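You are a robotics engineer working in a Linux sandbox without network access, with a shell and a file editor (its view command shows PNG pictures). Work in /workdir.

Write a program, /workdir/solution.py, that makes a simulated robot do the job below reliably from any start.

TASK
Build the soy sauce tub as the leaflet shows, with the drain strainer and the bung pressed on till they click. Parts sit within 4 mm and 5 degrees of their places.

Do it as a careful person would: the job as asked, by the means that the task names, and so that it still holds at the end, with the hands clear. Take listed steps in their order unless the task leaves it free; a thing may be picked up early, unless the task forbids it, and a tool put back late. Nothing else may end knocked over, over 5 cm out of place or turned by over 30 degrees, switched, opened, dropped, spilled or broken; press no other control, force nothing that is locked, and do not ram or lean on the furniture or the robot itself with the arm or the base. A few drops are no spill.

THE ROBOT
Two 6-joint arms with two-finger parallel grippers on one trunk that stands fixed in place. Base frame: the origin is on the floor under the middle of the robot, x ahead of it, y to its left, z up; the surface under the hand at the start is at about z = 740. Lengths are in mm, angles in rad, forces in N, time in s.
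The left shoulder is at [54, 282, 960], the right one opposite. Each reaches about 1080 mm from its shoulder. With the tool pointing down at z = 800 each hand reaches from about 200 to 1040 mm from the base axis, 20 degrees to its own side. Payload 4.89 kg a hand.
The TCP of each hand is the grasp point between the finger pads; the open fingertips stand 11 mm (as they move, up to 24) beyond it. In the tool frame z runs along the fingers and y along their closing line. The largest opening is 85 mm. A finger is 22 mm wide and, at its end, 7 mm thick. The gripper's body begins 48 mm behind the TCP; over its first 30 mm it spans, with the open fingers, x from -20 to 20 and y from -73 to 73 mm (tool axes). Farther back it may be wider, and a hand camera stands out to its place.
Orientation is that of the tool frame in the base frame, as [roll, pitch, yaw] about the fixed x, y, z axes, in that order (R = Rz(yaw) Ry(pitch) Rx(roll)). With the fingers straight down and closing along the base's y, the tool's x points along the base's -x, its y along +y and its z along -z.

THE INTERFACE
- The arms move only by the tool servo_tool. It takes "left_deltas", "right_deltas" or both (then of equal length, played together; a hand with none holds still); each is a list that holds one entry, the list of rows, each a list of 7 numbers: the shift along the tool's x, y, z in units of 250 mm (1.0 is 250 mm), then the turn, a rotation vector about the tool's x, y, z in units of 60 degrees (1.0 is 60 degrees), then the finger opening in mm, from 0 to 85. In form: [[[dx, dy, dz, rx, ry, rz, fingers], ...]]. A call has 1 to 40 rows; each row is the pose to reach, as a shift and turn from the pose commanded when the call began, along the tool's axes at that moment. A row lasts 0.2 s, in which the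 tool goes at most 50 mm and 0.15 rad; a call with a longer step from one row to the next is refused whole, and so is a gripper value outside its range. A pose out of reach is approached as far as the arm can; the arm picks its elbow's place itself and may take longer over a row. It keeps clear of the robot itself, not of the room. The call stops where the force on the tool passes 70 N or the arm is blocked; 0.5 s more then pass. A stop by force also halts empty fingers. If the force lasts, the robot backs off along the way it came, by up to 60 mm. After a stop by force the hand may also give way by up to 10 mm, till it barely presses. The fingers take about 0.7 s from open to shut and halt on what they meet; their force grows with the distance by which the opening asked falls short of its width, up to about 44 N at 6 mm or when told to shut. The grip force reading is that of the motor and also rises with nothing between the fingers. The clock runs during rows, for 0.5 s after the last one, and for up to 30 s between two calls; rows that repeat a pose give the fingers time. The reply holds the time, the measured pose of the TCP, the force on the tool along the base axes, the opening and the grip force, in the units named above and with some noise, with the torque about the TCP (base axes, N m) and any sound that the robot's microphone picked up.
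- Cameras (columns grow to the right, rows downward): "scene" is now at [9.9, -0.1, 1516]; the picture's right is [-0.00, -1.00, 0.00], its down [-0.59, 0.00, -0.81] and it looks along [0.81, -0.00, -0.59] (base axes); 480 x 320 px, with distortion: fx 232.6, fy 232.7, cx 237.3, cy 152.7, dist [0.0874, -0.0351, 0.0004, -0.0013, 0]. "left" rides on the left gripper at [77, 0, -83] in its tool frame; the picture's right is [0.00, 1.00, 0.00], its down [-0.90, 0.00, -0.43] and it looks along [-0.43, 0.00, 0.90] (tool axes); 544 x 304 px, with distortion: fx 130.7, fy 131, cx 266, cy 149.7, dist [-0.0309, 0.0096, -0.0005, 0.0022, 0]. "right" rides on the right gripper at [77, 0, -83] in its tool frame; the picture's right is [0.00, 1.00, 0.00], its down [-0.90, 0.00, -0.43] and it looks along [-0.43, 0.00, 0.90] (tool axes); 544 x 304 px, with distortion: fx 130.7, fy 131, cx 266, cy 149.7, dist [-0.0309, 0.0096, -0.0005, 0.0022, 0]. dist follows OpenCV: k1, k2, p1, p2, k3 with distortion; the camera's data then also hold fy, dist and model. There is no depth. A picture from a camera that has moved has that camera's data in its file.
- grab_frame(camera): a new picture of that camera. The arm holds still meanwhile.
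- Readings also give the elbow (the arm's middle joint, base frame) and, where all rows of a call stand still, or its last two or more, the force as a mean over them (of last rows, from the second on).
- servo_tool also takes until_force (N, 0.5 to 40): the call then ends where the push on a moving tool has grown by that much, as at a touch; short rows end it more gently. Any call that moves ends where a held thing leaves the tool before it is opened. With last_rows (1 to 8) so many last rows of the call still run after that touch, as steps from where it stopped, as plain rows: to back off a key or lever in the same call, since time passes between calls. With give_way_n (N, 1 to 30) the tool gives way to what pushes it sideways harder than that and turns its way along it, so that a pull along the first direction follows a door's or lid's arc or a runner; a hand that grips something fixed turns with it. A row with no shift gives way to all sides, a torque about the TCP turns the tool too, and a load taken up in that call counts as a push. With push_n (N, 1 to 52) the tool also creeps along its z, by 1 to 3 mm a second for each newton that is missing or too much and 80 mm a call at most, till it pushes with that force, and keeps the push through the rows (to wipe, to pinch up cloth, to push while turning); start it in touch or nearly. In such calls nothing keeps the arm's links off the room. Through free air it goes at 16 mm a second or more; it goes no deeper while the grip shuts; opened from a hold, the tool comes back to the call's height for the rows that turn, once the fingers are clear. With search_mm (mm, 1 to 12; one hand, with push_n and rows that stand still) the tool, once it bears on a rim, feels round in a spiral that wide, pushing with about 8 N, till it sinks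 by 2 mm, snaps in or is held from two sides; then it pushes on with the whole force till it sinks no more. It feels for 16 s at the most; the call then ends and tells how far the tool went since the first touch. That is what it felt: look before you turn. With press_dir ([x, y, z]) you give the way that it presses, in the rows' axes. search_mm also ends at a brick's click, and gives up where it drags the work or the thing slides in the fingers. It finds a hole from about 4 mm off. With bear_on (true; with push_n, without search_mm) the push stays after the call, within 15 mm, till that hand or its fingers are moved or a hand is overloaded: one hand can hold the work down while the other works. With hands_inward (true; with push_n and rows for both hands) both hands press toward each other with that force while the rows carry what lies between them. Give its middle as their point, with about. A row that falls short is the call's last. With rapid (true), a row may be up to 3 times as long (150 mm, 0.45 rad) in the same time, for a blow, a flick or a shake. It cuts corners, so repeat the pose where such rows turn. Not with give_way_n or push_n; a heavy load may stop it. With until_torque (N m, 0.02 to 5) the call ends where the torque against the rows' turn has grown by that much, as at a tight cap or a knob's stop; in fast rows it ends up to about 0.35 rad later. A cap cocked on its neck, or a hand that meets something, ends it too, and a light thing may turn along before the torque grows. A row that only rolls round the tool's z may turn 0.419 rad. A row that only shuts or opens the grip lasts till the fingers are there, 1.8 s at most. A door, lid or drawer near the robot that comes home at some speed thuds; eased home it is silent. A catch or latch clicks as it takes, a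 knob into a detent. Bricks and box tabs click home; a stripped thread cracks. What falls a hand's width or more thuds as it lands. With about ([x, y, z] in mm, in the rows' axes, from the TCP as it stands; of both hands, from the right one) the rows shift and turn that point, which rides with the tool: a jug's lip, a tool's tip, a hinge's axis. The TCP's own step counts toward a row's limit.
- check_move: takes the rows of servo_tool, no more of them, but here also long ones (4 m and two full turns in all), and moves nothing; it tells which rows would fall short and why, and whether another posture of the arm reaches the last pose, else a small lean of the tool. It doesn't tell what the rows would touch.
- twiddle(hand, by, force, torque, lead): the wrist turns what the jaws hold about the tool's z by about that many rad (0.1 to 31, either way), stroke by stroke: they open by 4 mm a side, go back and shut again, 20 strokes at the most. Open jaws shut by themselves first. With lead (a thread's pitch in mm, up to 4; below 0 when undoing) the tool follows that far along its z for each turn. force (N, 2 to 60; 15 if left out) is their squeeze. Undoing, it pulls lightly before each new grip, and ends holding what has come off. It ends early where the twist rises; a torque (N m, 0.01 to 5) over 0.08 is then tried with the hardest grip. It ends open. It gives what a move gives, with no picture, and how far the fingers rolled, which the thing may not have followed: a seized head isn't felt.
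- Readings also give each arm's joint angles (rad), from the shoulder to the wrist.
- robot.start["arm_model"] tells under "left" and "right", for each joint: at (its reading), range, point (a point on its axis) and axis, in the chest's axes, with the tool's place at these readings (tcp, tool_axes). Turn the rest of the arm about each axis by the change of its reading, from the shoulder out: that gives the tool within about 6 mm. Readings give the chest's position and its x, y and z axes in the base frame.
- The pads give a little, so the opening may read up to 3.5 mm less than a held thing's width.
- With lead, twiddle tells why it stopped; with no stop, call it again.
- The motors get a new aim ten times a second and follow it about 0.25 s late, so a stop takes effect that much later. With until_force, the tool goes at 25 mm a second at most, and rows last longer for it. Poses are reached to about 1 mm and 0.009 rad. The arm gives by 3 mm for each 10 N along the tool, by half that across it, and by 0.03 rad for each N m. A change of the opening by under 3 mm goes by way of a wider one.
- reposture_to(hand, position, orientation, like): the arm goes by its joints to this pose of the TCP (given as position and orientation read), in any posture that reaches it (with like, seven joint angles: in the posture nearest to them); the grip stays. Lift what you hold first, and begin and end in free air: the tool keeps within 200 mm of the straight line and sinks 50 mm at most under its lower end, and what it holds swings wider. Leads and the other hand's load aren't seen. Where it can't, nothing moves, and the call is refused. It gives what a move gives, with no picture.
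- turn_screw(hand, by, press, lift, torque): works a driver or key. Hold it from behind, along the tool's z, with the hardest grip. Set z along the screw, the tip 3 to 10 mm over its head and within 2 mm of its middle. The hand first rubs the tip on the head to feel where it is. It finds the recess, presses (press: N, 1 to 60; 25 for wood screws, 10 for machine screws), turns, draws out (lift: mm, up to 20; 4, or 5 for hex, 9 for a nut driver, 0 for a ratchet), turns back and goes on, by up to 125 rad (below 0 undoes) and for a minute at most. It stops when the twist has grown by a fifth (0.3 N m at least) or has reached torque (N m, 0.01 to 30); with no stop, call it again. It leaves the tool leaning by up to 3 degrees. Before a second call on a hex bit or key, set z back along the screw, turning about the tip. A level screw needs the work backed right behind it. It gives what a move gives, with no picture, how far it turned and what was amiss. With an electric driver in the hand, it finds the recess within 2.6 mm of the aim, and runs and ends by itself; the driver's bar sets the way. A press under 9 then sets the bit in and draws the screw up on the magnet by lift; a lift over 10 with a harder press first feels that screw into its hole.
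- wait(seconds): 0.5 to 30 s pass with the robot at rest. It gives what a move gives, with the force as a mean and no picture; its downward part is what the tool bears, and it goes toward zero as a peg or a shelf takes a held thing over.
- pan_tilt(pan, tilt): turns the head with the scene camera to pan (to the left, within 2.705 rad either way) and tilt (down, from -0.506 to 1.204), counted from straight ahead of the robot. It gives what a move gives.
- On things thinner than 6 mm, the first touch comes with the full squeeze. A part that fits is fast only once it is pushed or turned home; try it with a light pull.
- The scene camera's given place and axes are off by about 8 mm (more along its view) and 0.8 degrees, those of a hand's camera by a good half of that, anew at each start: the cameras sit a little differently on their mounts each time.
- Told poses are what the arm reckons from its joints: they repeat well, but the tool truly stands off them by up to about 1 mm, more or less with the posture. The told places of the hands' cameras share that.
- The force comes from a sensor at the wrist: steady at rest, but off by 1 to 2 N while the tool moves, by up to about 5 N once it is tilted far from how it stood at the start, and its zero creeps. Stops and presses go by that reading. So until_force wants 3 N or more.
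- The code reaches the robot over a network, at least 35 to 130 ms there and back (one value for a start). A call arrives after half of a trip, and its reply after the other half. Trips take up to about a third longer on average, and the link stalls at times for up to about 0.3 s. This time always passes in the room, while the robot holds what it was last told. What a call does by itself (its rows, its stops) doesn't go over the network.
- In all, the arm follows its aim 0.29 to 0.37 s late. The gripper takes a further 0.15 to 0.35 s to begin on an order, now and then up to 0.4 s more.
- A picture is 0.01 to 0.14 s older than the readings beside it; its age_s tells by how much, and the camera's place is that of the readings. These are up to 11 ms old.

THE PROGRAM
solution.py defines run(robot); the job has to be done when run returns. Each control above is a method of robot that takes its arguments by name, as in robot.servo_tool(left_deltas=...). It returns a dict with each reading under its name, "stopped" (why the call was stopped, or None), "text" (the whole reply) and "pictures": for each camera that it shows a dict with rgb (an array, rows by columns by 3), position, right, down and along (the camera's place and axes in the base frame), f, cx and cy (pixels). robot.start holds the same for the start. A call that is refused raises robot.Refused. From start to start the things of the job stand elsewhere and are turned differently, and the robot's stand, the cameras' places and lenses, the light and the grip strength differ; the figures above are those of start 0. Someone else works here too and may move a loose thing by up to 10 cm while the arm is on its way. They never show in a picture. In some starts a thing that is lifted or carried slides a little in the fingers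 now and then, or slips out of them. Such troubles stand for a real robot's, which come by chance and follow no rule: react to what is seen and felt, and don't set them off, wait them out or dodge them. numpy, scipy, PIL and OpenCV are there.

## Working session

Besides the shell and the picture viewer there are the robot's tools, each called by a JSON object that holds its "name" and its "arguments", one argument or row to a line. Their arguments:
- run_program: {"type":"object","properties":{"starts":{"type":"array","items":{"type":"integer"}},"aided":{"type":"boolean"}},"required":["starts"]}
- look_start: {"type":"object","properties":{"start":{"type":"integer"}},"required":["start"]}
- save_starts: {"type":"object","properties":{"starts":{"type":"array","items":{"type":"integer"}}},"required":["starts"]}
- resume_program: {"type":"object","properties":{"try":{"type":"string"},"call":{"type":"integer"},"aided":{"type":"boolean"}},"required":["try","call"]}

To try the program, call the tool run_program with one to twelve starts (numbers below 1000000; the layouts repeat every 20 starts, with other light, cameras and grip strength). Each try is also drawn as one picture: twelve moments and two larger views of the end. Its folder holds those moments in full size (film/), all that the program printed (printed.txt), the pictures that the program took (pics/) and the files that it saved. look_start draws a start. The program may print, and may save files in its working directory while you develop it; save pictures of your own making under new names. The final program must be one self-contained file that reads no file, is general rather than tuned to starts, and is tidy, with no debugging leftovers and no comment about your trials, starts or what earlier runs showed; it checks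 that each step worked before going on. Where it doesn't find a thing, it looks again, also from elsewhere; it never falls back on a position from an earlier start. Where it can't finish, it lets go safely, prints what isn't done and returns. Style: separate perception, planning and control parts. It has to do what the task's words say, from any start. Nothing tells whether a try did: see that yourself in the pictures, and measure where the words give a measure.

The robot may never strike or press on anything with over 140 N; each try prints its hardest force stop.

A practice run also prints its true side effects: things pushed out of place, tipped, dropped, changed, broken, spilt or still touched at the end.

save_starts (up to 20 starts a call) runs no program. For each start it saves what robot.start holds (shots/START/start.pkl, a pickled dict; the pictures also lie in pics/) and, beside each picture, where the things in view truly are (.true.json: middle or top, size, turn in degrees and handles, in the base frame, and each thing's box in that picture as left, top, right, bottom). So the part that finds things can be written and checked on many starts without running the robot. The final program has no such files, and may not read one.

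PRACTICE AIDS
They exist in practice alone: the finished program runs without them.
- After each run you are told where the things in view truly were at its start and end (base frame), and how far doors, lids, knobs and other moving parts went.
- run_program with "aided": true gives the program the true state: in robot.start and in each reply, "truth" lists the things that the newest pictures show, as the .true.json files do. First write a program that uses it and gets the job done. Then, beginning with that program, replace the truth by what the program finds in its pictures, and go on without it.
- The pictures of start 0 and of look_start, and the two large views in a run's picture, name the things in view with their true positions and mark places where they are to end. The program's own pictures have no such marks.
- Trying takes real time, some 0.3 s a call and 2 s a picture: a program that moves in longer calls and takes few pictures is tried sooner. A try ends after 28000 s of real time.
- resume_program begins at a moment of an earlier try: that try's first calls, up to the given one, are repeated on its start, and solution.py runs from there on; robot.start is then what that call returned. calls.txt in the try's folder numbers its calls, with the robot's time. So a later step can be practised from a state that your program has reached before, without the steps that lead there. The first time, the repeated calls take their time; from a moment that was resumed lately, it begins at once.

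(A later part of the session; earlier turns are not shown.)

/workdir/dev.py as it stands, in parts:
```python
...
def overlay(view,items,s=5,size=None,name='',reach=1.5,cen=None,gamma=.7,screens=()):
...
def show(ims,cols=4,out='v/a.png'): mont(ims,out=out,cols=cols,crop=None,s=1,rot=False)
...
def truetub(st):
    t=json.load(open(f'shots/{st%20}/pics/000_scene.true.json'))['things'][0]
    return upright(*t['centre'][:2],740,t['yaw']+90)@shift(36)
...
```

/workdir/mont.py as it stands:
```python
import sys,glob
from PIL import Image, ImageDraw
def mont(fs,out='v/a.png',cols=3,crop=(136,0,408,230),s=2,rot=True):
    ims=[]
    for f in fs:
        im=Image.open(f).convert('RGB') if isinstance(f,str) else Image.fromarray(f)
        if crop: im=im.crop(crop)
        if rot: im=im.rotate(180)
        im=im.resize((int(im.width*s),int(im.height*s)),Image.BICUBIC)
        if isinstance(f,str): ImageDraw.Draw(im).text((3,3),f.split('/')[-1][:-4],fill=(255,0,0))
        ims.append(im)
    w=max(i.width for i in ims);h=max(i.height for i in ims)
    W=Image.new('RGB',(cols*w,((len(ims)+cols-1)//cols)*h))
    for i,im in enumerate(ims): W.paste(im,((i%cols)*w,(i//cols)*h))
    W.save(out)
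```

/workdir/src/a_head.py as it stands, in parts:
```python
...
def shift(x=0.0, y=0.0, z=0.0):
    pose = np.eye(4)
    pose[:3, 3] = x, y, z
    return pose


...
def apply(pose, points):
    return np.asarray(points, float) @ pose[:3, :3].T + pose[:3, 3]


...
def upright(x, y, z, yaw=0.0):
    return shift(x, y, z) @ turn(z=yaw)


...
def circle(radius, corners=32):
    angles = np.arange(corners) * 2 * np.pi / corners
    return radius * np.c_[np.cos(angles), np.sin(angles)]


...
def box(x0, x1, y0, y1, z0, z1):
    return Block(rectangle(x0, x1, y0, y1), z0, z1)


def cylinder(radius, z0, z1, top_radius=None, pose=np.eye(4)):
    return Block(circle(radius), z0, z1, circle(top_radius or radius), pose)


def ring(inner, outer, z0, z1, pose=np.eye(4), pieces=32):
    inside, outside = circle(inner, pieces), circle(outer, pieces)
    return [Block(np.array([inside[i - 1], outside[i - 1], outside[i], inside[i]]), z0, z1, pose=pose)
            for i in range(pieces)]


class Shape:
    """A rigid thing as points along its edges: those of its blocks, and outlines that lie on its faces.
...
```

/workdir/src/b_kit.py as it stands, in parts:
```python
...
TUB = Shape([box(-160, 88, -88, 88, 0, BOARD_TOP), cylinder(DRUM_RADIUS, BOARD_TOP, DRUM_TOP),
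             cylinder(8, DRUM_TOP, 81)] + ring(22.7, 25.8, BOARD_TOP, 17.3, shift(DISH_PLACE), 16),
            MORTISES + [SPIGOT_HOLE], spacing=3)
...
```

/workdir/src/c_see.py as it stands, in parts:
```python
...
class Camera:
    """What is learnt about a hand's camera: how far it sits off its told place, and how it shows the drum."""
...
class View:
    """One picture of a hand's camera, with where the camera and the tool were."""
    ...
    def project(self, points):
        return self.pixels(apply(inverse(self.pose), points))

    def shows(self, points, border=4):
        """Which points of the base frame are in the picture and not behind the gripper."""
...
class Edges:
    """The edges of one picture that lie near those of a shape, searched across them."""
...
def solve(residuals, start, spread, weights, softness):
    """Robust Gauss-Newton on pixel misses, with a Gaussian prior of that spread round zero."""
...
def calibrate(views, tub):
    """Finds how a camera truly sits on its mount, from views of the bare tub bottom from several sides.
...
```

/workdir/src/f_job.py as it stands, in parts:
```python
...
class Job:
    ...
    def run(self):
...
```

```bash
cd /workdir; cat /tmp/sim_all.txt; for s in 2 12; do echo "#### $s"; cat runs/012_start$s/log.txt | cut -c1-200; done
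```

```text
The tub is built.
1 [844.98 -22.26] -2.0 sim 368 cpu 7 slowest 0.4 r5 l0 r0 r0 r45(00) r40(01) l40(02) l40(03) l40(13) l40(10) l10(14) l0(15) l40(11) l15(04) l5(12) l0(05) r0 r0 l20 l20
The tub is built.
3 [840.56 -60.63] -9.0 sim 374 cpu 6 slowest 0.4 r0 l0 r0 r0 r35(00) r40(01) l45(02) l40(03) l40(13) l40(10) l15(14) l40(11) l5(15) l15(04) l10(05) l0(12) r0 r0 l30 l20
The tub is built.
4 [867.98 -33.26] -2.0 sim 374 cpu 6 slowest 0.3 r10 l0 r0 r0 r50(00) r40(01) r50(02) l40(03) l40(13) l40(10) l15(14) l35(11) l0(15) l20(04) l15(05) l5(12) r0 r0 l30 l25
The tub is built.
5 [849. -32.] 0.0 sim 376 cpu 6 slowest 0.3 r5 l0 r0 r0 l50(13) r40(00) r40(01) l40(02) l40(10) l15(14) l40(11) l5(15) l40(12) l15(03) l10(04) l5(05) r0 r0 l20 l20
The tub is built.
6 [862.65 -45.99] 8.0 sim 383 cpu 7 slowest 1.2 r10 l0 r0 r0 l45(13) r40(00) r40(01) l40(02) l40(10) l25(12) l15(14) l35(11) l5(15) l35(03) l15(04) l10(05) r0 r0 l25 l25
Stopped: the left arm finds no free way. Not done: broad hoop, narrow hoop, lid, bung.
7 [873.8  -66.76] -6.0 sim 294 cpu 5 slowest 0.2 r10 l0 r0 r0 r50(00) r40(01) r50(02) l40(03) l45(13) l40(10) l25(12) l35(14) l40(11) l20(15) l20(04) l5(05) r0
The tub is built.
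8 [860.91 -37.51] -4.0 sim 374 cpu 6 slowest 0.3 r10 l0 r0 r0 r50(00) r40(01) r50(02) l40(03) l45(13) l40(10) l15(14) l35(11) l0(15) l15(04) l10(05) l5(12) r0 r0 l30 l25
Stopped: no hand can bring the stave to its place. Not done: stave 9, stave 10, stave 11, stave 12, broad hoop, narrow hoop, lid, bung.
9 [871.99 -67.37] 1.0 sim 215 cpu 3 slowest 0.2 r10 l0 r0 r0 r50(00) r40(01) r50(02) l40(03) l40(13) l40(10) l25(12) l35(14)
The tub is built.
10 [870.91 -64.51] -4.0 sim 370 cpu 6 slowest 0.3 r10 l0 r0 r0 r50(00) r40(01) r50(02) l40(03) l45(13) l40(10) l25(12) l35(14) l40(11) l20(15) l20(04) l10(05) r0 r0 l40 l30
The tub is built.
11 [842.98 -31.26] -2.0 sim 367 cpu 7 slowest 0.5 r5 l0 r0 r0 r45(00) r40(01) l40(02) l40(03) l40(13) l40(10) l10(14) l0(15) l40(11) l15(04) l10(05) l0(12) r0 r0 l20 l20
Stopped: no hand can bring the stave to its place. Not done: stave 9, stave 10, stave 11, stave 12, broad hoop, narrow hoop, lid, bung.
13 [870. -74.] 0.0 sim 213 cpu 3 slowest 0.2 r5 l0 r0 r0 r50(00) r40(01) r50(02) l40(03) l40(13) l40(10) l25(12) l30(11)
Stopped: no hand can bring the stave to its place. Not done: stave 9, stave 10, stave 11, stave 12, broad hoop, narrow hoop, lid, bung.
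14 [872.95 -66.88] -3.0 sim 214 cpu 3 slowest 0.2 r10 l0 r0 r0 r50(00) r40(01) r50(02) l40(03) l40(13) l40(10) l25(12) l35(14)
Stopped: no hand can bring the stave to its place. Not done: stave 9, stave 10, stave 11, stave 12, broad hoop, narrow hoop, lid, bung.
15 [871.98 -72.26] -2.0 sim 214 cpu 3 slowest 0.2 r10 l0 r0 r0 r50(00) r40(01) r50(02) l40(03) l40(13) l40(10) l25(12) l35(14)
The tub is built.
16 [834.45 -36.75] 10.0 sim 381 cpu 7 slowest 0.3 r5 l0 r0 r0 l45(13) r45(00) r40(01) l40(02) l40(10) l10(14) l40(11) l0(15) l0(12) l15(03) l10(04) l5(05) r0 r0 l15 l20
The tub is built.
17 [844.95 -32.12] 3.0 sim 381 cpu 6 slowest 0.3 r5 l0 r0 r0 l45(13) r40(00) r40(01) l40(02) l40(10) l15(14) l40(11) l5(15) l5(12) l15(03) l10(04) l5(05) r0 r0 l20 l20
The tub is built.
18 [840.8  -55.76] -6.0 sim 372 cpu 6 slowest 0.4 r5 l0 r0 r0 r40(00) r40(01) l45(02) l40(03) l40(13) l40(10) l10(14) l35(11) l0(15) l15(04) l10(05) l0(12) r0 r0 l25 l20
The tub is built.
19 [856.99 -58.63] -1.0 sim 372 cpu 6 slowest 0.3 r5 l0 r0 r0 r50(00) r40(01) r50(02) l40(03) l40(13) l40(10) l15(14) l35(11) l0(15) l35(04) l15(05) l5(12) r0 r0 l30 l25
#### 2
  view 0 4.90
  view 1 7.00
  view 2 9.60
tub found 0.86 [862. -33.] -5.42
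  view 3 12.80
  view 4 16.50
  view 5 19.80
  view 6 23.10
calibrated 0.99 [ 0.8 -3.5  2.7  0.3  0.1 -0.3] [860.1 -32.7 740.3] -5.06
  view 7 29.80
  view 8 31.90
  view 9 34.00
  view 10 36.10
  view 11 38.60
  view 12 42.30
  view 13 45.60
  view 14 48.90
calibrated 0.99 [ 3.6  2.3  5.3 -0.  -0.1 -0.2] [860.  -33.3 739.4] -5.24
found lid 0.64 [699.2 295.7 757.6] 0.07
found broad hoop 0.69 [ 870.5 -262.6  752.2] 0.66
found narrow hoop 0.69 [ 701.1 -262.4  750.7] 0.17
found drip dish 0.87 [738.  135.4 750.2] -1.37
found bung 0.76 [662.9 164.8 763.8] -0.95
found spigot 0.85 [ 788.2 -380.9  768.7] 90.32
found drain strainer 0.80 [ 903.9 -412.1  751.2] -2.10
found spigot key 0.84 [ 688.5 -410.6  766.9] 0.32
found stave 0.83 [818.3 115.7 763.8] -0.07
found stave 0.81 [913.2 259.3 764.3] 0.65
found stave 0.80 [818.  210.9 765.2] -0.57
found stave 0.80 [912.4 115.2 765.3] -0.46
found stave 0.76 [912.7 355.1 764.8] 0.06
found stave 0.76 [818.  355.1 764.9] -0.03
found stave 0.77 [913.5 211.2 764.3] 0.73
found stave 0.76 [817.8 163.5 763.8] 0.11
found stave 0.74 [818.  258.8 764.6] -0.66
found stave 0.71 [913.  307.3 764.8] 0.02
found stave 0.68 [817.7 307.2 764.5] 0.31
found stave 0.67 [913.1 164.3 765. ] 0.39
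== drain strainer right [ 903.9 -412.1] 10.00 26.90
  view 15 69.80
before pick 0.50 [-0.3 -1.  -0.3  0.   0.   0.4]
gripped 35.50 [ 0.  -0.  -0.2] [0.  0.6 0.9]
  view 16 78.40
in hand 0.77 [ 1.1 -0.3 -1.9 -0.3  1.5 -0.1]
tub 0.72 [0.4 0.1 0.1]
mouth [0.  0.3 0.3] [-0.8  0.   0.8]
heard snap
seat 0 9 -0.59 [ 0.6  0.5 -0.6] [0.3 1.  1.3]
  view 17 84.90
after 0.75 [-0.5  0.  -0.1  0.5  1.6  0. ]
== drip dish left [738.  135.4] 0.00 66.60
  view 18 91.90
before pick 0.90 [-0.2 -0.3  0.3  0.   0.  -0.1]
gripped 47.50 [ 0.2  0.  -0.1] [-0.1  0.6  0.3]
  view 19 98.50
in hand 0.73 [-0.3  0.2  0.6 -0.1 -0.1 -0. ]
tub 0.81 [-0.2  0.6 -0.1]
mouth [-0.3  0.3  1.5] [-1.1  0.4  3.5]
seat 0 4 8.05 [-0.3  0.3  8. ] [-0.8 -0.2  0.6]
  view 20 102.60
in hand 0.82 [ 0.2 -0.1  0.1 -0.3 -0.5 -0. ]
tub 0.83 [-0.  -0.1 -0. ]
mouth [ 0.3 -0.1  1.3] [-1.3  0.5  4.3]
seat 1 4 7.82 [ 0.2 -0.1  7.8] [-0.6  0.   1.1]
mouth [0.7 0.6 1.3] [-0.5  1.9  4.1]
seat 2 4 7.62 [0.4 0.2 7.6] [-0.5  0.6  0.4]
mouth [-1.  -0.4  1.2] [-0.3 -1.1  2.5]
seat 3 4 7.82 [-1.  -0.4  7.8] [-0.3  0.   1. ]
  view 21 111.40
in hand 0.93 [ 0.  -0.3  0.1 -0.6 -1.7  0.1]
tub 0.83 [-0.2 -0.2  0. ]
mouth [0.6 0.3 1.2] [-1.  1.  4.]
seat 4 4 7.72 [0.6 0.3 7.7] [0.3 0.1 0.7]
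mouth [ 0.1 -0.1  1.5] [-1.2 -0.1  2.2]
seat 5 4 8.02 [-0.  -0.1  8. ] [-0.5  0.   1.5]
mouth [0.1 0.6 1.2] [1.4 1.  3.5]
seat 6 4 7.22 [-0.1  0.1  7.2] [ 0.   0.3 -0.4]
  view 22 120.10
in hand 0.96 [ 1.  -0.1  0.5 -1.5 -4.2 -0.2]
tub 0.84 [0.1 0.5 0. ]
mouth [ 0.4 -0.1  1.8] [-1.8  0.9  4.6]
seat 7 4 8.44 [ 0.5 -0.2  8.4] [-0.7  0.1  0.9]
mouth [ 0.  -1.4  1.6] [ 0.1 -3.   2.4]
seat 8 4 8.34 [-0.2 -0.   8.3] [-0.5  0.   0.9]
mouth [-0.9 -1.   1.8] [-3.8 -1.6  4.2]
seat 9 4 8.64 [-0.3 -0.2  8.6] [ 0.  -0.2  0.4]
  view 23 128.80
in hand 0.84 [ 0.1 -0.1 -0.2 -0.3 -0.7  0. ]
tub 0.84 [-0.2 -0.2 -0.1]
mouth [0.2 0.7 1.7] [0.2 2.6 4.7]
seat 10 4 7.66 [0.  0.5 7.7] [-0.4  1.4  0.6]
#### 12
  view 0 4.50
  view 1 6.60
  view 2 9.20
tub found 0.75 [828.5 -69. ] -90.19
  view 3 12.40
  view 4 16.00
  view 5 19.30
  view 6 22.70
calibrated 0.97 [-1.3 -4.1 -4.1 -0.5 -0.  -0.2] [826.5 -72.  740.2] -90.10
  view 7 29.20
  view 8 31.20
  view 9 33.40
  view 10 35.50
  view 11 38.00
  view 12 41.60
  view 13 44.90
  view 14 48.10
calibrated 0.98 [-2.9  2.6  0.5 -0.3  0.   0.1] [825.8 -74.6 740.4] -90.35
found lid 0.66 [699.6 295.5 758.5] -0.37
found broad hoop 0.60 [ 870.5 -261.5  751.3] 0.19
found narrow hoop 0.64 [ 699.2 -262.8  751.1] 0.40
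found drip dish 0.64 [737.3 135.1 751.2] 2.31
found bung 0.75 [662.5 165.1 765.8] 0.64
found spigot 0.77 [ 787.9 -379.6  768.7] 90.18
found drain strainer 0.70 [ 902.8 -412.   750.7] -1.66
found spigot key 0.64 [ 685.4 -409.1  768. ] -0.38
found stave 0.74 [912.6 209.6 765.2] 0.14
found stave 0.75 [912.9 257.5 765.1] -0.21
found stave 0.75 [912.1 161.7 765.4] -0.11
found stave 0.72 [913.5 354.3 765.1] -0.76
found stave 0.79 [817.5 114.3 765.2] -0.16
found stave 0.70 [818.2 354.2 765.5] 0.45
found stave 0.67 [817.6 258.3 765.4] 1.01
found stave 0.68 [913.4 305.9 765.2] -1.29
found stave 0.63 [817.7 210.6 765.6] 1.31
found stave 0.65 [911.3 114.7 767.1] -2.90
found stave 0.63 [818.  306.1 765.3] 1.12
found stave 0.74 [817.7 162.2 764.6] -0.76
== drain strainer right [ 902.8 -412. ] 0.00 26.30
  view 15 69.40
before pick 0.59 [-0.3 -0.1 -0.2  0.   0.  -0.6]
gripped 35.60 [ 0.5  0.3 -0.6] [ 0.  -0.1 -0.2]
  view 16 77.20
in hand 0.71 [ 2.9  1.3 -2.8  0.2 -0.  -0. ]
tub 0.76 [-2.5  0.7  0.3]
mouth [0.2 0.3 0.3] [ 0.4 -0.2 -0.6]
heard snap
seat 0 9 -2.19 [ 1.3  0.8 -2.2] [ 2.2  1.3 -0.1]
  view 17 83.60
after 0.67 [ 0.3  0.4 -0.2  1.2  1.4  0. ]
== drip dish left [737.3 135.1] 0.00 66.20
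  view 18 90.90
before pick 0.83 [ 0.1 -0.9  0.2  0.   0.  -0.1]
gripped 47.60 [-0.2  0.7  0.7] [-0.2 -0.4  0.6]
  view 19 99.70
in hand 0.46 [-0.7  0.3  0.5 -0.4 -0.3  0. ]
tub 0.26 [ 1.5 -0.7  0.2]
TUB MOVED?
mouth [-0.3 -0.   0.2] [ 0.   0.  -0.4]
seat 0 4 -7.24 [ 0.  -0.2 -7.2] [ 0.1  0.2 -0.9]
  view 20 106.10
after 0.20 [ 0.2  0.6  0.4 -0.  -0.6  0. ]
== spigot right [ 787.9 -379.6] 15.00 87.70
  view 21 114.50
before pick 0.61 [ 0.2 -1.  -0.3  0.   0.  -0. ]
gripped 22.10 [ 0.3  0.2 -0. ] [ 0.  -0.6 -0.7]
  view 22 125.90
in hand 0.43 [ -1.8   0.  -11.9   0.3  12.8   0. ]
tub 0.59 [ 0.9 -0.3  0. ]
mouth [-0.3  0.8 -0.2] [ 0.2 -0.2 -0.1]
seat 0 4 24.86 [-0.3 24.9  0.2] [ 0.3 -0.9  0. ]
seat 0 6.80 23.26 [ 0.3 23.3  0.1] [0.7 0.  0.1]
  view 23 132.30
in hand 0.64 [-1.8 -0.1 -3.2  0.2  7.9  0.3]
tub 0.25 [-1.1 -0.2  0. ]
TUB MOVED?
mouth [-2.4  0.3 -0.1] [ 0.4 -0.1 -0.3]
seat 1 4 23.22 [-2.2 23.2 -0.9] [ 0.6 -0.3 -0.4]
seat 1 6.80 22.22 [-1.7 22.2 -0.4] [ 0.4 -0.3 -0.9]
mouth [-1.2 -3.6 -0.4] [ 0.7  0.1 -0.6]
seat 2 4 19.11 [-1.4 19.1  0.9] [ 0.2 -0.2 -1. ]
seat 2 6.80 16.01 [-1.4 16.   0.4] [ 0.2 -0.3 -0.8]
mouth [-2.2 -8.  -0.9] [ 0.6 -0.3 -1. ]
seat 3 4 13.51 [-1.9 13.5 -0.8] [ 0.1  0.1 -0.4]
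seat 3 6.80 12.11 [-2.1 12.1 -1.5] [-0.4  0.1 -1. ]
  view 24 147.40
in hand 0.63 [ 0.6 -0.1 -0.2  0.2  0.7 -0.2]
tub 0.19 [-1.1 -0.2  0.2]
TUB MOVED?
mouth [-2.5 -5.8  1.3] [ 0.1 -0.6 -1. ]
seat 4 4 9.75 [-2.7  9.7  0.9] [ 0.3  0.1 -0.6]
seat 4 6.80 9.05 [-2.5  9.   1.4] [ 0.7 -0.4 -0.2]
mouth [-3.4 -9.5 -1.8] [ 0.5 -0.8 -0.6]
seat 5 4 7.65 [-2.7  7.7 -0.3] [ 0.2 -0.2 -0.5]
seat 5 6.80 6.55 [-2.2  6.6 -1.1] [ 0.4 -0.5 -0.6]
mouth [ -1.1 -10.1   0.5] [ 0.5 -0.7 -0.5]
seat 6 4 5.95 [-0.6  5.9  0.3] [ 0.6  0.1 -0.5]
seat 6 6.80 4.65 [-0.9  4.6  0.9] [ 0.5 -0.1 -1.2]
  view 25 163.50
in hand 0.54 [ 2.1  0.1  3.8 -0.3 -2.2  0.1]
tub 0.21 [-1.4 -0.8 -0. ]
TUB MOVED?
mouth [-0.3 -2.3 -0.8] [ 1.2 -0.8 -0.2]
seat 7 4 -0.33 [-0.6 -0.3  0.5] [ 0.7 -0.7  0.1]
  view 26 171.10
after 0.39 [-0.6  0.2  0.4  0.2  0.3 -0.1]
== spigot key right [ 685.4 -409.1] 15.00 171.10
  view 27 176.20
before pick 0.57 [-0.6 -3.5 -0.2  0.   0.  -0.9]
gripped 31.90 [-0.1 -0.4  0.3] [-0.4 -0.2  0.4]
  view 28 185.30
in hand 0.23 [  2.   -0.4 -15.1  -0.3  -5.6   0.3]
tub 0.26 [ 1.  -0.3  0. ]
TUB MOVED?
mouth [-0.6 -0.4 -0. ] [ 0.9 -0.4  0.4]
seat 0 5 -1.13 [ 0.4 -0.5 -1.1] [-0.1 -0.5  2.1]
  view 29 192.20
after 0.16 [ 0.1 -0.7 -0.9  0.6  0.4 -0.1]
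== stave 1 left [817.7 162.2] 30.00 110.70
  view 30 200.70
before pick 0.71 [ 0.4 -1.9  0.   0.   0.  -0.1]
gripped 10.90 [-0.3  0.4  0. ] [ 0.5 -0.5  0.3]
  view 31 209.70
in hand 0.68 [-0.   1.9  0.8  0.7  0.   1. ]
tub 0.27 [ 1.  -0.4 -0.1]
TUB MOVED?
mouth [-0.9  0.2 -0.1] [ 0.  -0.1 -0.6]
seat 0 10 15.41 [-0.5  0.  15.4] [1.4 0.  1.6]
  view 32 214.10
in hand 0.72 [-0.2 -0.7  0.6 -0.3  0.2  0.5]
tub 0.26 [ 1.1  0.  -0.1]
TUB MOVED?
mouth [-0.5  0.4 -0.6] [ 0.5 -0.4 -0.3]
seat 1 10 16.07 [-0.3  0.2 16.1] [ 0.6 -0.8  1.9]
mouth [ 0.5  0.2 -0.7] [ 0.6 -0.2  0.7]
seat 2 10 16.17 [ 0.1 -0.  16.2] [0.2 0.5 1.3]
mouth [-0.5  0.5 -0.7] [0.  0.6 0.7]
seat 3 10 16.17 [-0.8  0.4 16.2] [1.2 0.8 0.8]
  view 33 223.30
in hand 0.79 [-0.5 -1.3  0.1 -0.6  0.1  0.5]
tub 0.27 [ 1.3 -0.5 -0.3]
TUB MOVED?
mouth [ 0.4 -0.1  0. ] [ 0.  -0.6 -0.3]
seat 4 10 16.22 [-0.2 -0.1 16.2] [ 0.9 -0.2  1.7]
mouth [ 0.5 -0.5 -0.8] [0.2 0.4 0.4]
seat 5 10 16.22 [ 0.8 -0.5 16.2] [-0.4  0.8  0.7]
mouth [-0.6  0.4 -0.8] [0.  0.2 0. ]
seat 6 10 16.12 [-0.7  0.2 16.1] [0.8 0.3 0.9]
  view 34 232.70
in hand 0.72 [-0.2 -1.2  0.5 -0.5 -0.1  0.4]
tub 0.26 [ 0.8 -0.4 -0.3]
TUB MOVED?
mouth [ 0.2  0.1 -0.5] [-0.2  0.9 -0.6]
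seat 7 10 16.25 [-0.3  0.1 16.3] [0.9 0.5 1.4]
mouth [ 0.4  0.1 -0.5] [-0.3  0.5  0.1]
seat 8 10 16.45 [ 0.1  0.  16.5] [ 0.9 -0.3  1.4]
mouth [ 0.1  0.2 -0.6] [-0.1  0.6 -0.4]
seat 9 10 16.25 [-0.1  0.2 16.3] [0.1 0.7 1.8]
  view 35 242.10
in hand 0.73 [-0.1 -1.3  0.1 -0.6  0.1  0.5]
tub 0.26 [ 1.2 -0.3 -0.3]
TUB MOVED?
mouth [ 0.8  0.2 -0.2] [0.2 0.3 0.3]
seat 10 10 16.56 [ 0.5  0.1 16.6] [0.4 0.6 1.5]
```

View /workdir/runs/012_start12/film.png

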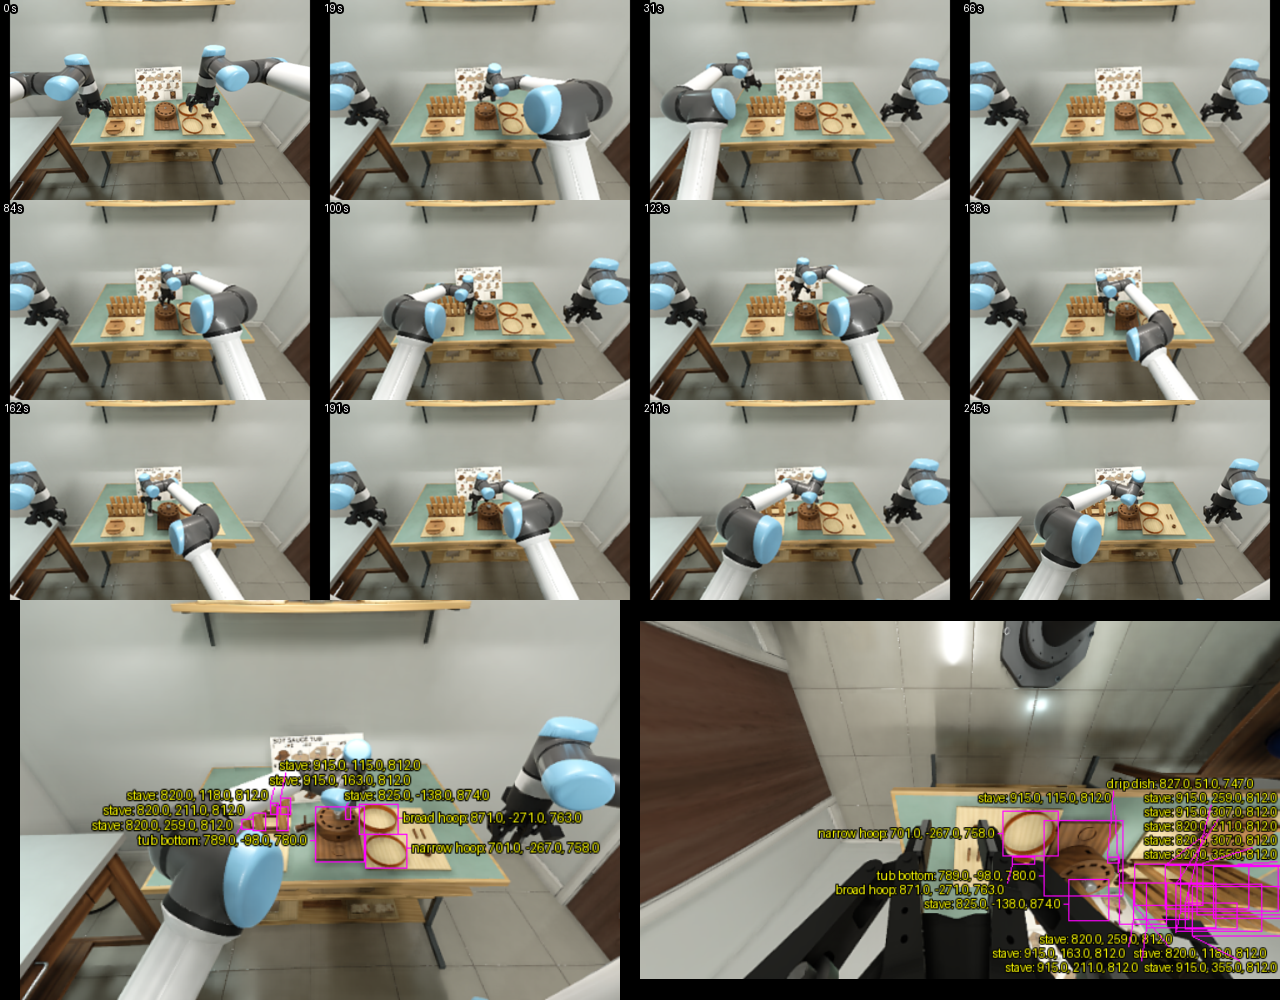

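```bash
cd /workdir && cat >> dev.py <<'EOF'
def RV(run,n):
    p=pickle.load(open(f'/workdir/runs/{run}/v{n}.pkl','rb')); c=Camera(); c.__dict__.update(p['camera']); return View(p,p['tool'],p['gap'],c)
def raw(view,cen,s=4,size=(400,400),name='',gamma=.7):
    c=view.project(np.array(cen,float)); M=np.array([[-s,0,s*c[0]+size[0]/2],[0,-s,s*c[1]+size[1]/2]])
    im=np.ascontiguousarray((255*np.clip(cv2.warpAffine(view.rgb,M,size,flags=cv2.INTER_CUBIC),0,1)**gamma).astype(np.uint8)); cv2.putText(im,name,(3,12),0,.45,(255,0,0),1); return im
note=lambda *a:None
EOF
cat > t11.py <<'EOF'
from dev import *
tub=upright(860,-33.2,740,-5.2); c=apply(tub,(-120,0,18))
ims=[]
for n in (3,11,19,20):
    v=RV('012_start2',n); 
    if n<15: v.camera=RV('012_start2',15 if n<7 else 19).camera
    ims.append(raw(v,c,5,name=str(n)))
for n in (3,11,19,20):
    v=RV('012_start2',n)
    if n<15: v.camera=RV('012_start2',15 if n<7 else 19).camera
    ims.append(overlay(v,[(TUB,tub)],5,cen=c))
show(ims)
EOF
python t11.py; cat start0/pics/000_scene.true.json 2>/dev/null | head -c 1500; ls start0/pics
```

```text
000_left.json
000_left.png
000_right.json
000_right.png
000_scene.json
000_scene.png
```

View /workdir/v/a.png

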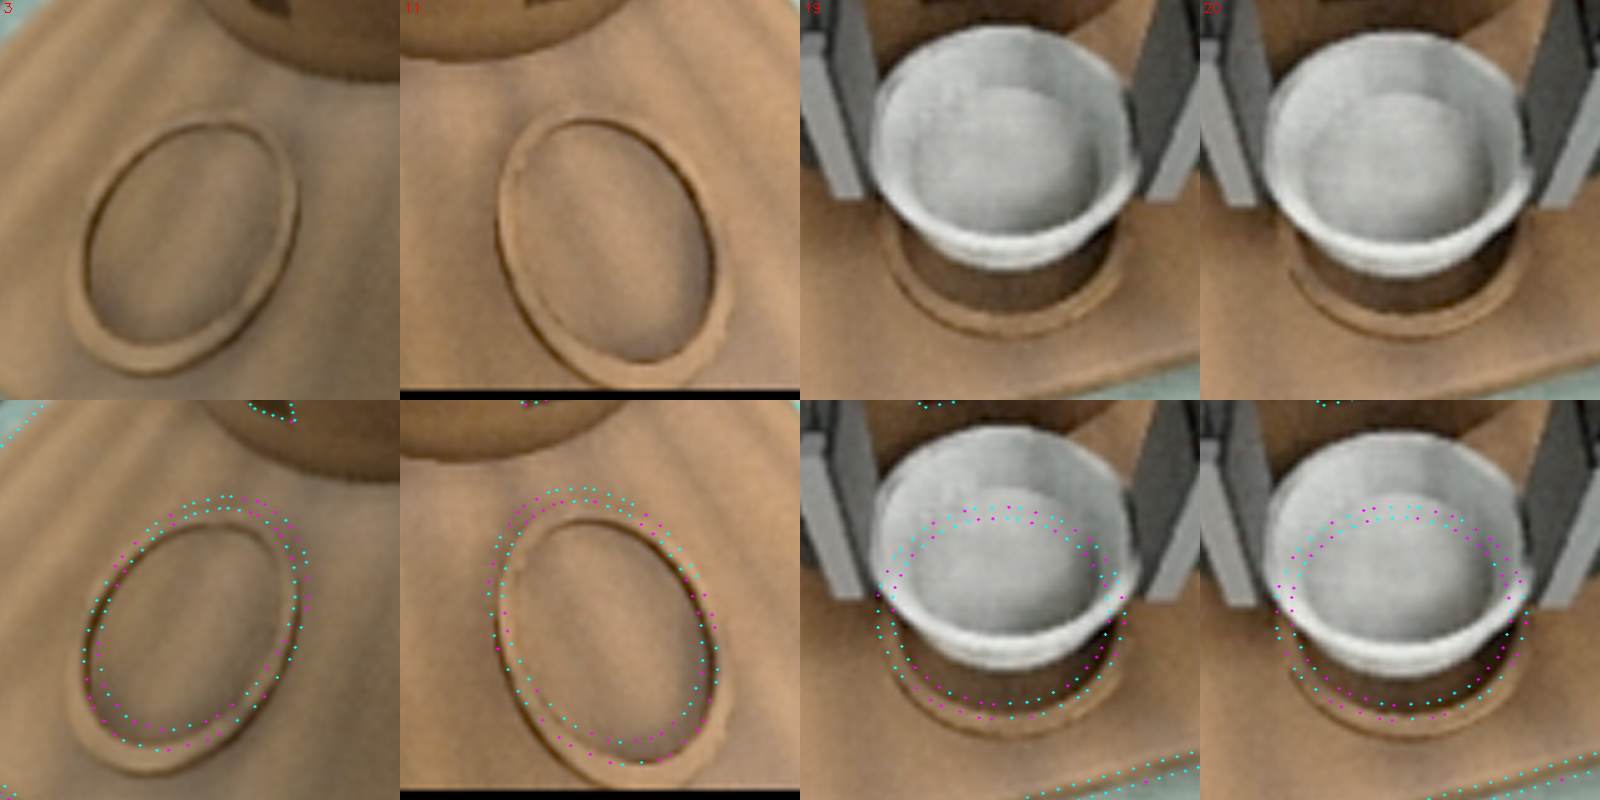

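```bash
cd /workdir && cat >> dev.py <<'EOF'
def fitdims(make,views,x0,spread,reaches=(3,2.5,2,1.5,1.5,1.2),poses=None):
    """make(x)->(shape,pose); poses: optional per-view frame"""
    from scipy.spatial import cKDTree
    x0=np.array(x0,float); x=x0.copy(); spread=np.array(spread,float); poses=poses or [np.eye(4)]*len(views)
    for reach in reaches:
        sh,po=make(x); E=[Edges(v,sh,P@po,reach) for v,P in zip(views,poses)]; W=apply(po,sh.points); D=[]
        for k in range(len(x)):
            s2,p2=make(x+1e-4*np.eye(len(x))[k]); W2=apply(p2,s2.points)
            d,j=cKDTree(W2).query(W); D.append((W2[j]-W)/1e-4*(d<1e-2)[:,None])
        D=np.array(D); xl=x.copy()
        def res(y):
            Wy=W+np.tensordot(y+x0-xl,D,1)
            return np.concatenate([np.sum((e.view.project(apply(P,Wy[e.index]))-e.found)*e.across,1) for e,P in zip(E,poses)])
        x=x0+solve(res,x-x0,spread,np.concatenate([e.weight for e in E]),.5*reach)
    return x,np.mean(np.abs(res(x-x0))<.5)
def calviews(run):
    out=[];P=[]
    for ns in ((3,4,5,6),(11,12,13,14)):
        c=Camera(); V=[RV(run,n) for n in ns]
        for v in V: v.camera=c
        f=calibrate(V,truetub(int(run.split('start')[1]))); out+=V; P+=[f.pose]*4
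    return out,P
EOF
cat > t12.py <<'EOF'
from dev import *
V=[];P=[]
for r in ('012_start2','012_start0','012_start12'):
    a,b=calviews(r); V+=a;P+=b
def mk(x): return Shape(ring(x[2],x[3],x[5],x[4],shift(x[0],x[1]),24),spacing=2,hidden=[cylinder(83,14,72)]),np.eye(4)
for x0 in ([-124,0,24,28,18,14],[-122,0,23,27,20,16],[-125,0,25,29,17,14]):
    x,s=fitdims(mk,V,x0,[3,1,2,2,3,3],poses=P); print(x,s)
def mb(x): return Shape([box(x[0],x[1],-x[2],x[2],0,x[3])],spacing=3,hidden=[cylinder(83,14,72)]),np.eye(4)
print(fitdims(mb,V,[-160,88,88,14],[3,3,3,3],poses=P))
print(fitdims(mb,V,[-160,88,88,17],[3,3,3,3],poses=P))
ims=[overlay(v,[(mk(x)[0],p)],4,size=(320,320),cen=apply(p,(-122,0,18))) for v,p in zip(V,P) if v.shows(apply(p,[(-122,0,18)]))[0]]
show(ims[:10],5)
EOF
python t12.py
```

```text
[-124.65    0.06   23.93   24.19   16.78   16.77] 0.5124250214224507
[-124.28    0.08   24.05   23.87   17.09   17.3 ] 0.5321437301393303
[-125.02    0.09   23.92   25.55   15.94   15.82] 0.4527491408934708
(array([-161.28,   88.96,   89.05,   13.42]), np.float64(0.8443735035913806))
(array([-161.28,   88.97,   89.05,   13.43]), np.float64(0.8440244876231036))
```

View /workdir/v/a.png

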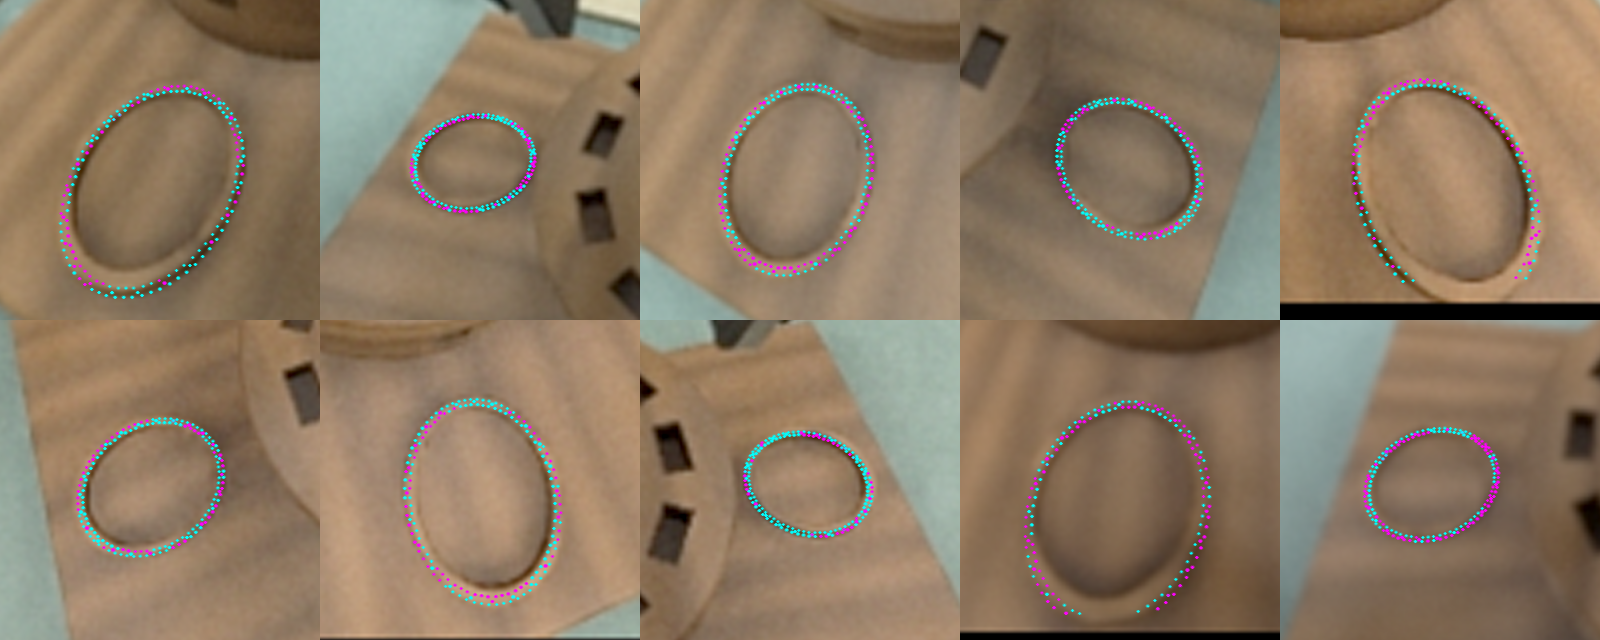

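```bash
cd /workdir && cat > t13.py <<'EOF'
from dev import *
V=[];P=[]
for r in ('012_start2','012_start0'):
    a,b=calviews(r); V+=a;P+=b
ims=[]
s=5.; g=(np.arange(400)-200)/s
for z in (14,18):
  for k in (0,2,4,6):
    v,p=V[k],P[k]
    X,Y=np.meshgrid(-125-g,-g,indexing='ij'); W=apply(p,np.stack([X,Y,X*0+z],-1))
    im=cv2.remap(v.rgb,v.project(W).astype(np.float32),None,cv2.INTER_CUBIC); im=(im-im.mean())*2+.5; im=np.ascontiguousarray((255*np.clip(im,0,1)).astype(np.uint8))
    for r in (21,25):
        for a in range(0,360,10): cv2.circle(im,(int(200+s*r*np.cos(np.radians(a))),int(200+s*r*np.sin(np.radians(a)))),1,(0,255,255),-1)
    ims.append(im)
show(ims,4)
for top in (17,18,20):
  def mk(x): return Shape(ring(x[2],x[3],14,top,shift(x[0],x[1]),24),spacing=2,hidden=[cylinder(83,14,72)]),np.eye(4)
  print(top,fitdims(mk,V,[-125,0,21,25],[2,1,.5,.5],(1.5,1.2,1,1),poses=P))
EOF
python t13.py
```

```text
17 (array([-124.76,    0.07,   21.04,   24.03]), np.float64(0.5605271222801104))
18 (array([-124.97,   -0.02,   20.7 ,   24.55]), np.float64(0.48661950169178714))
20 (array([-125.03,    0.03,   22.5 ,   25.16]), np.float64(0.6618550368550369))
```

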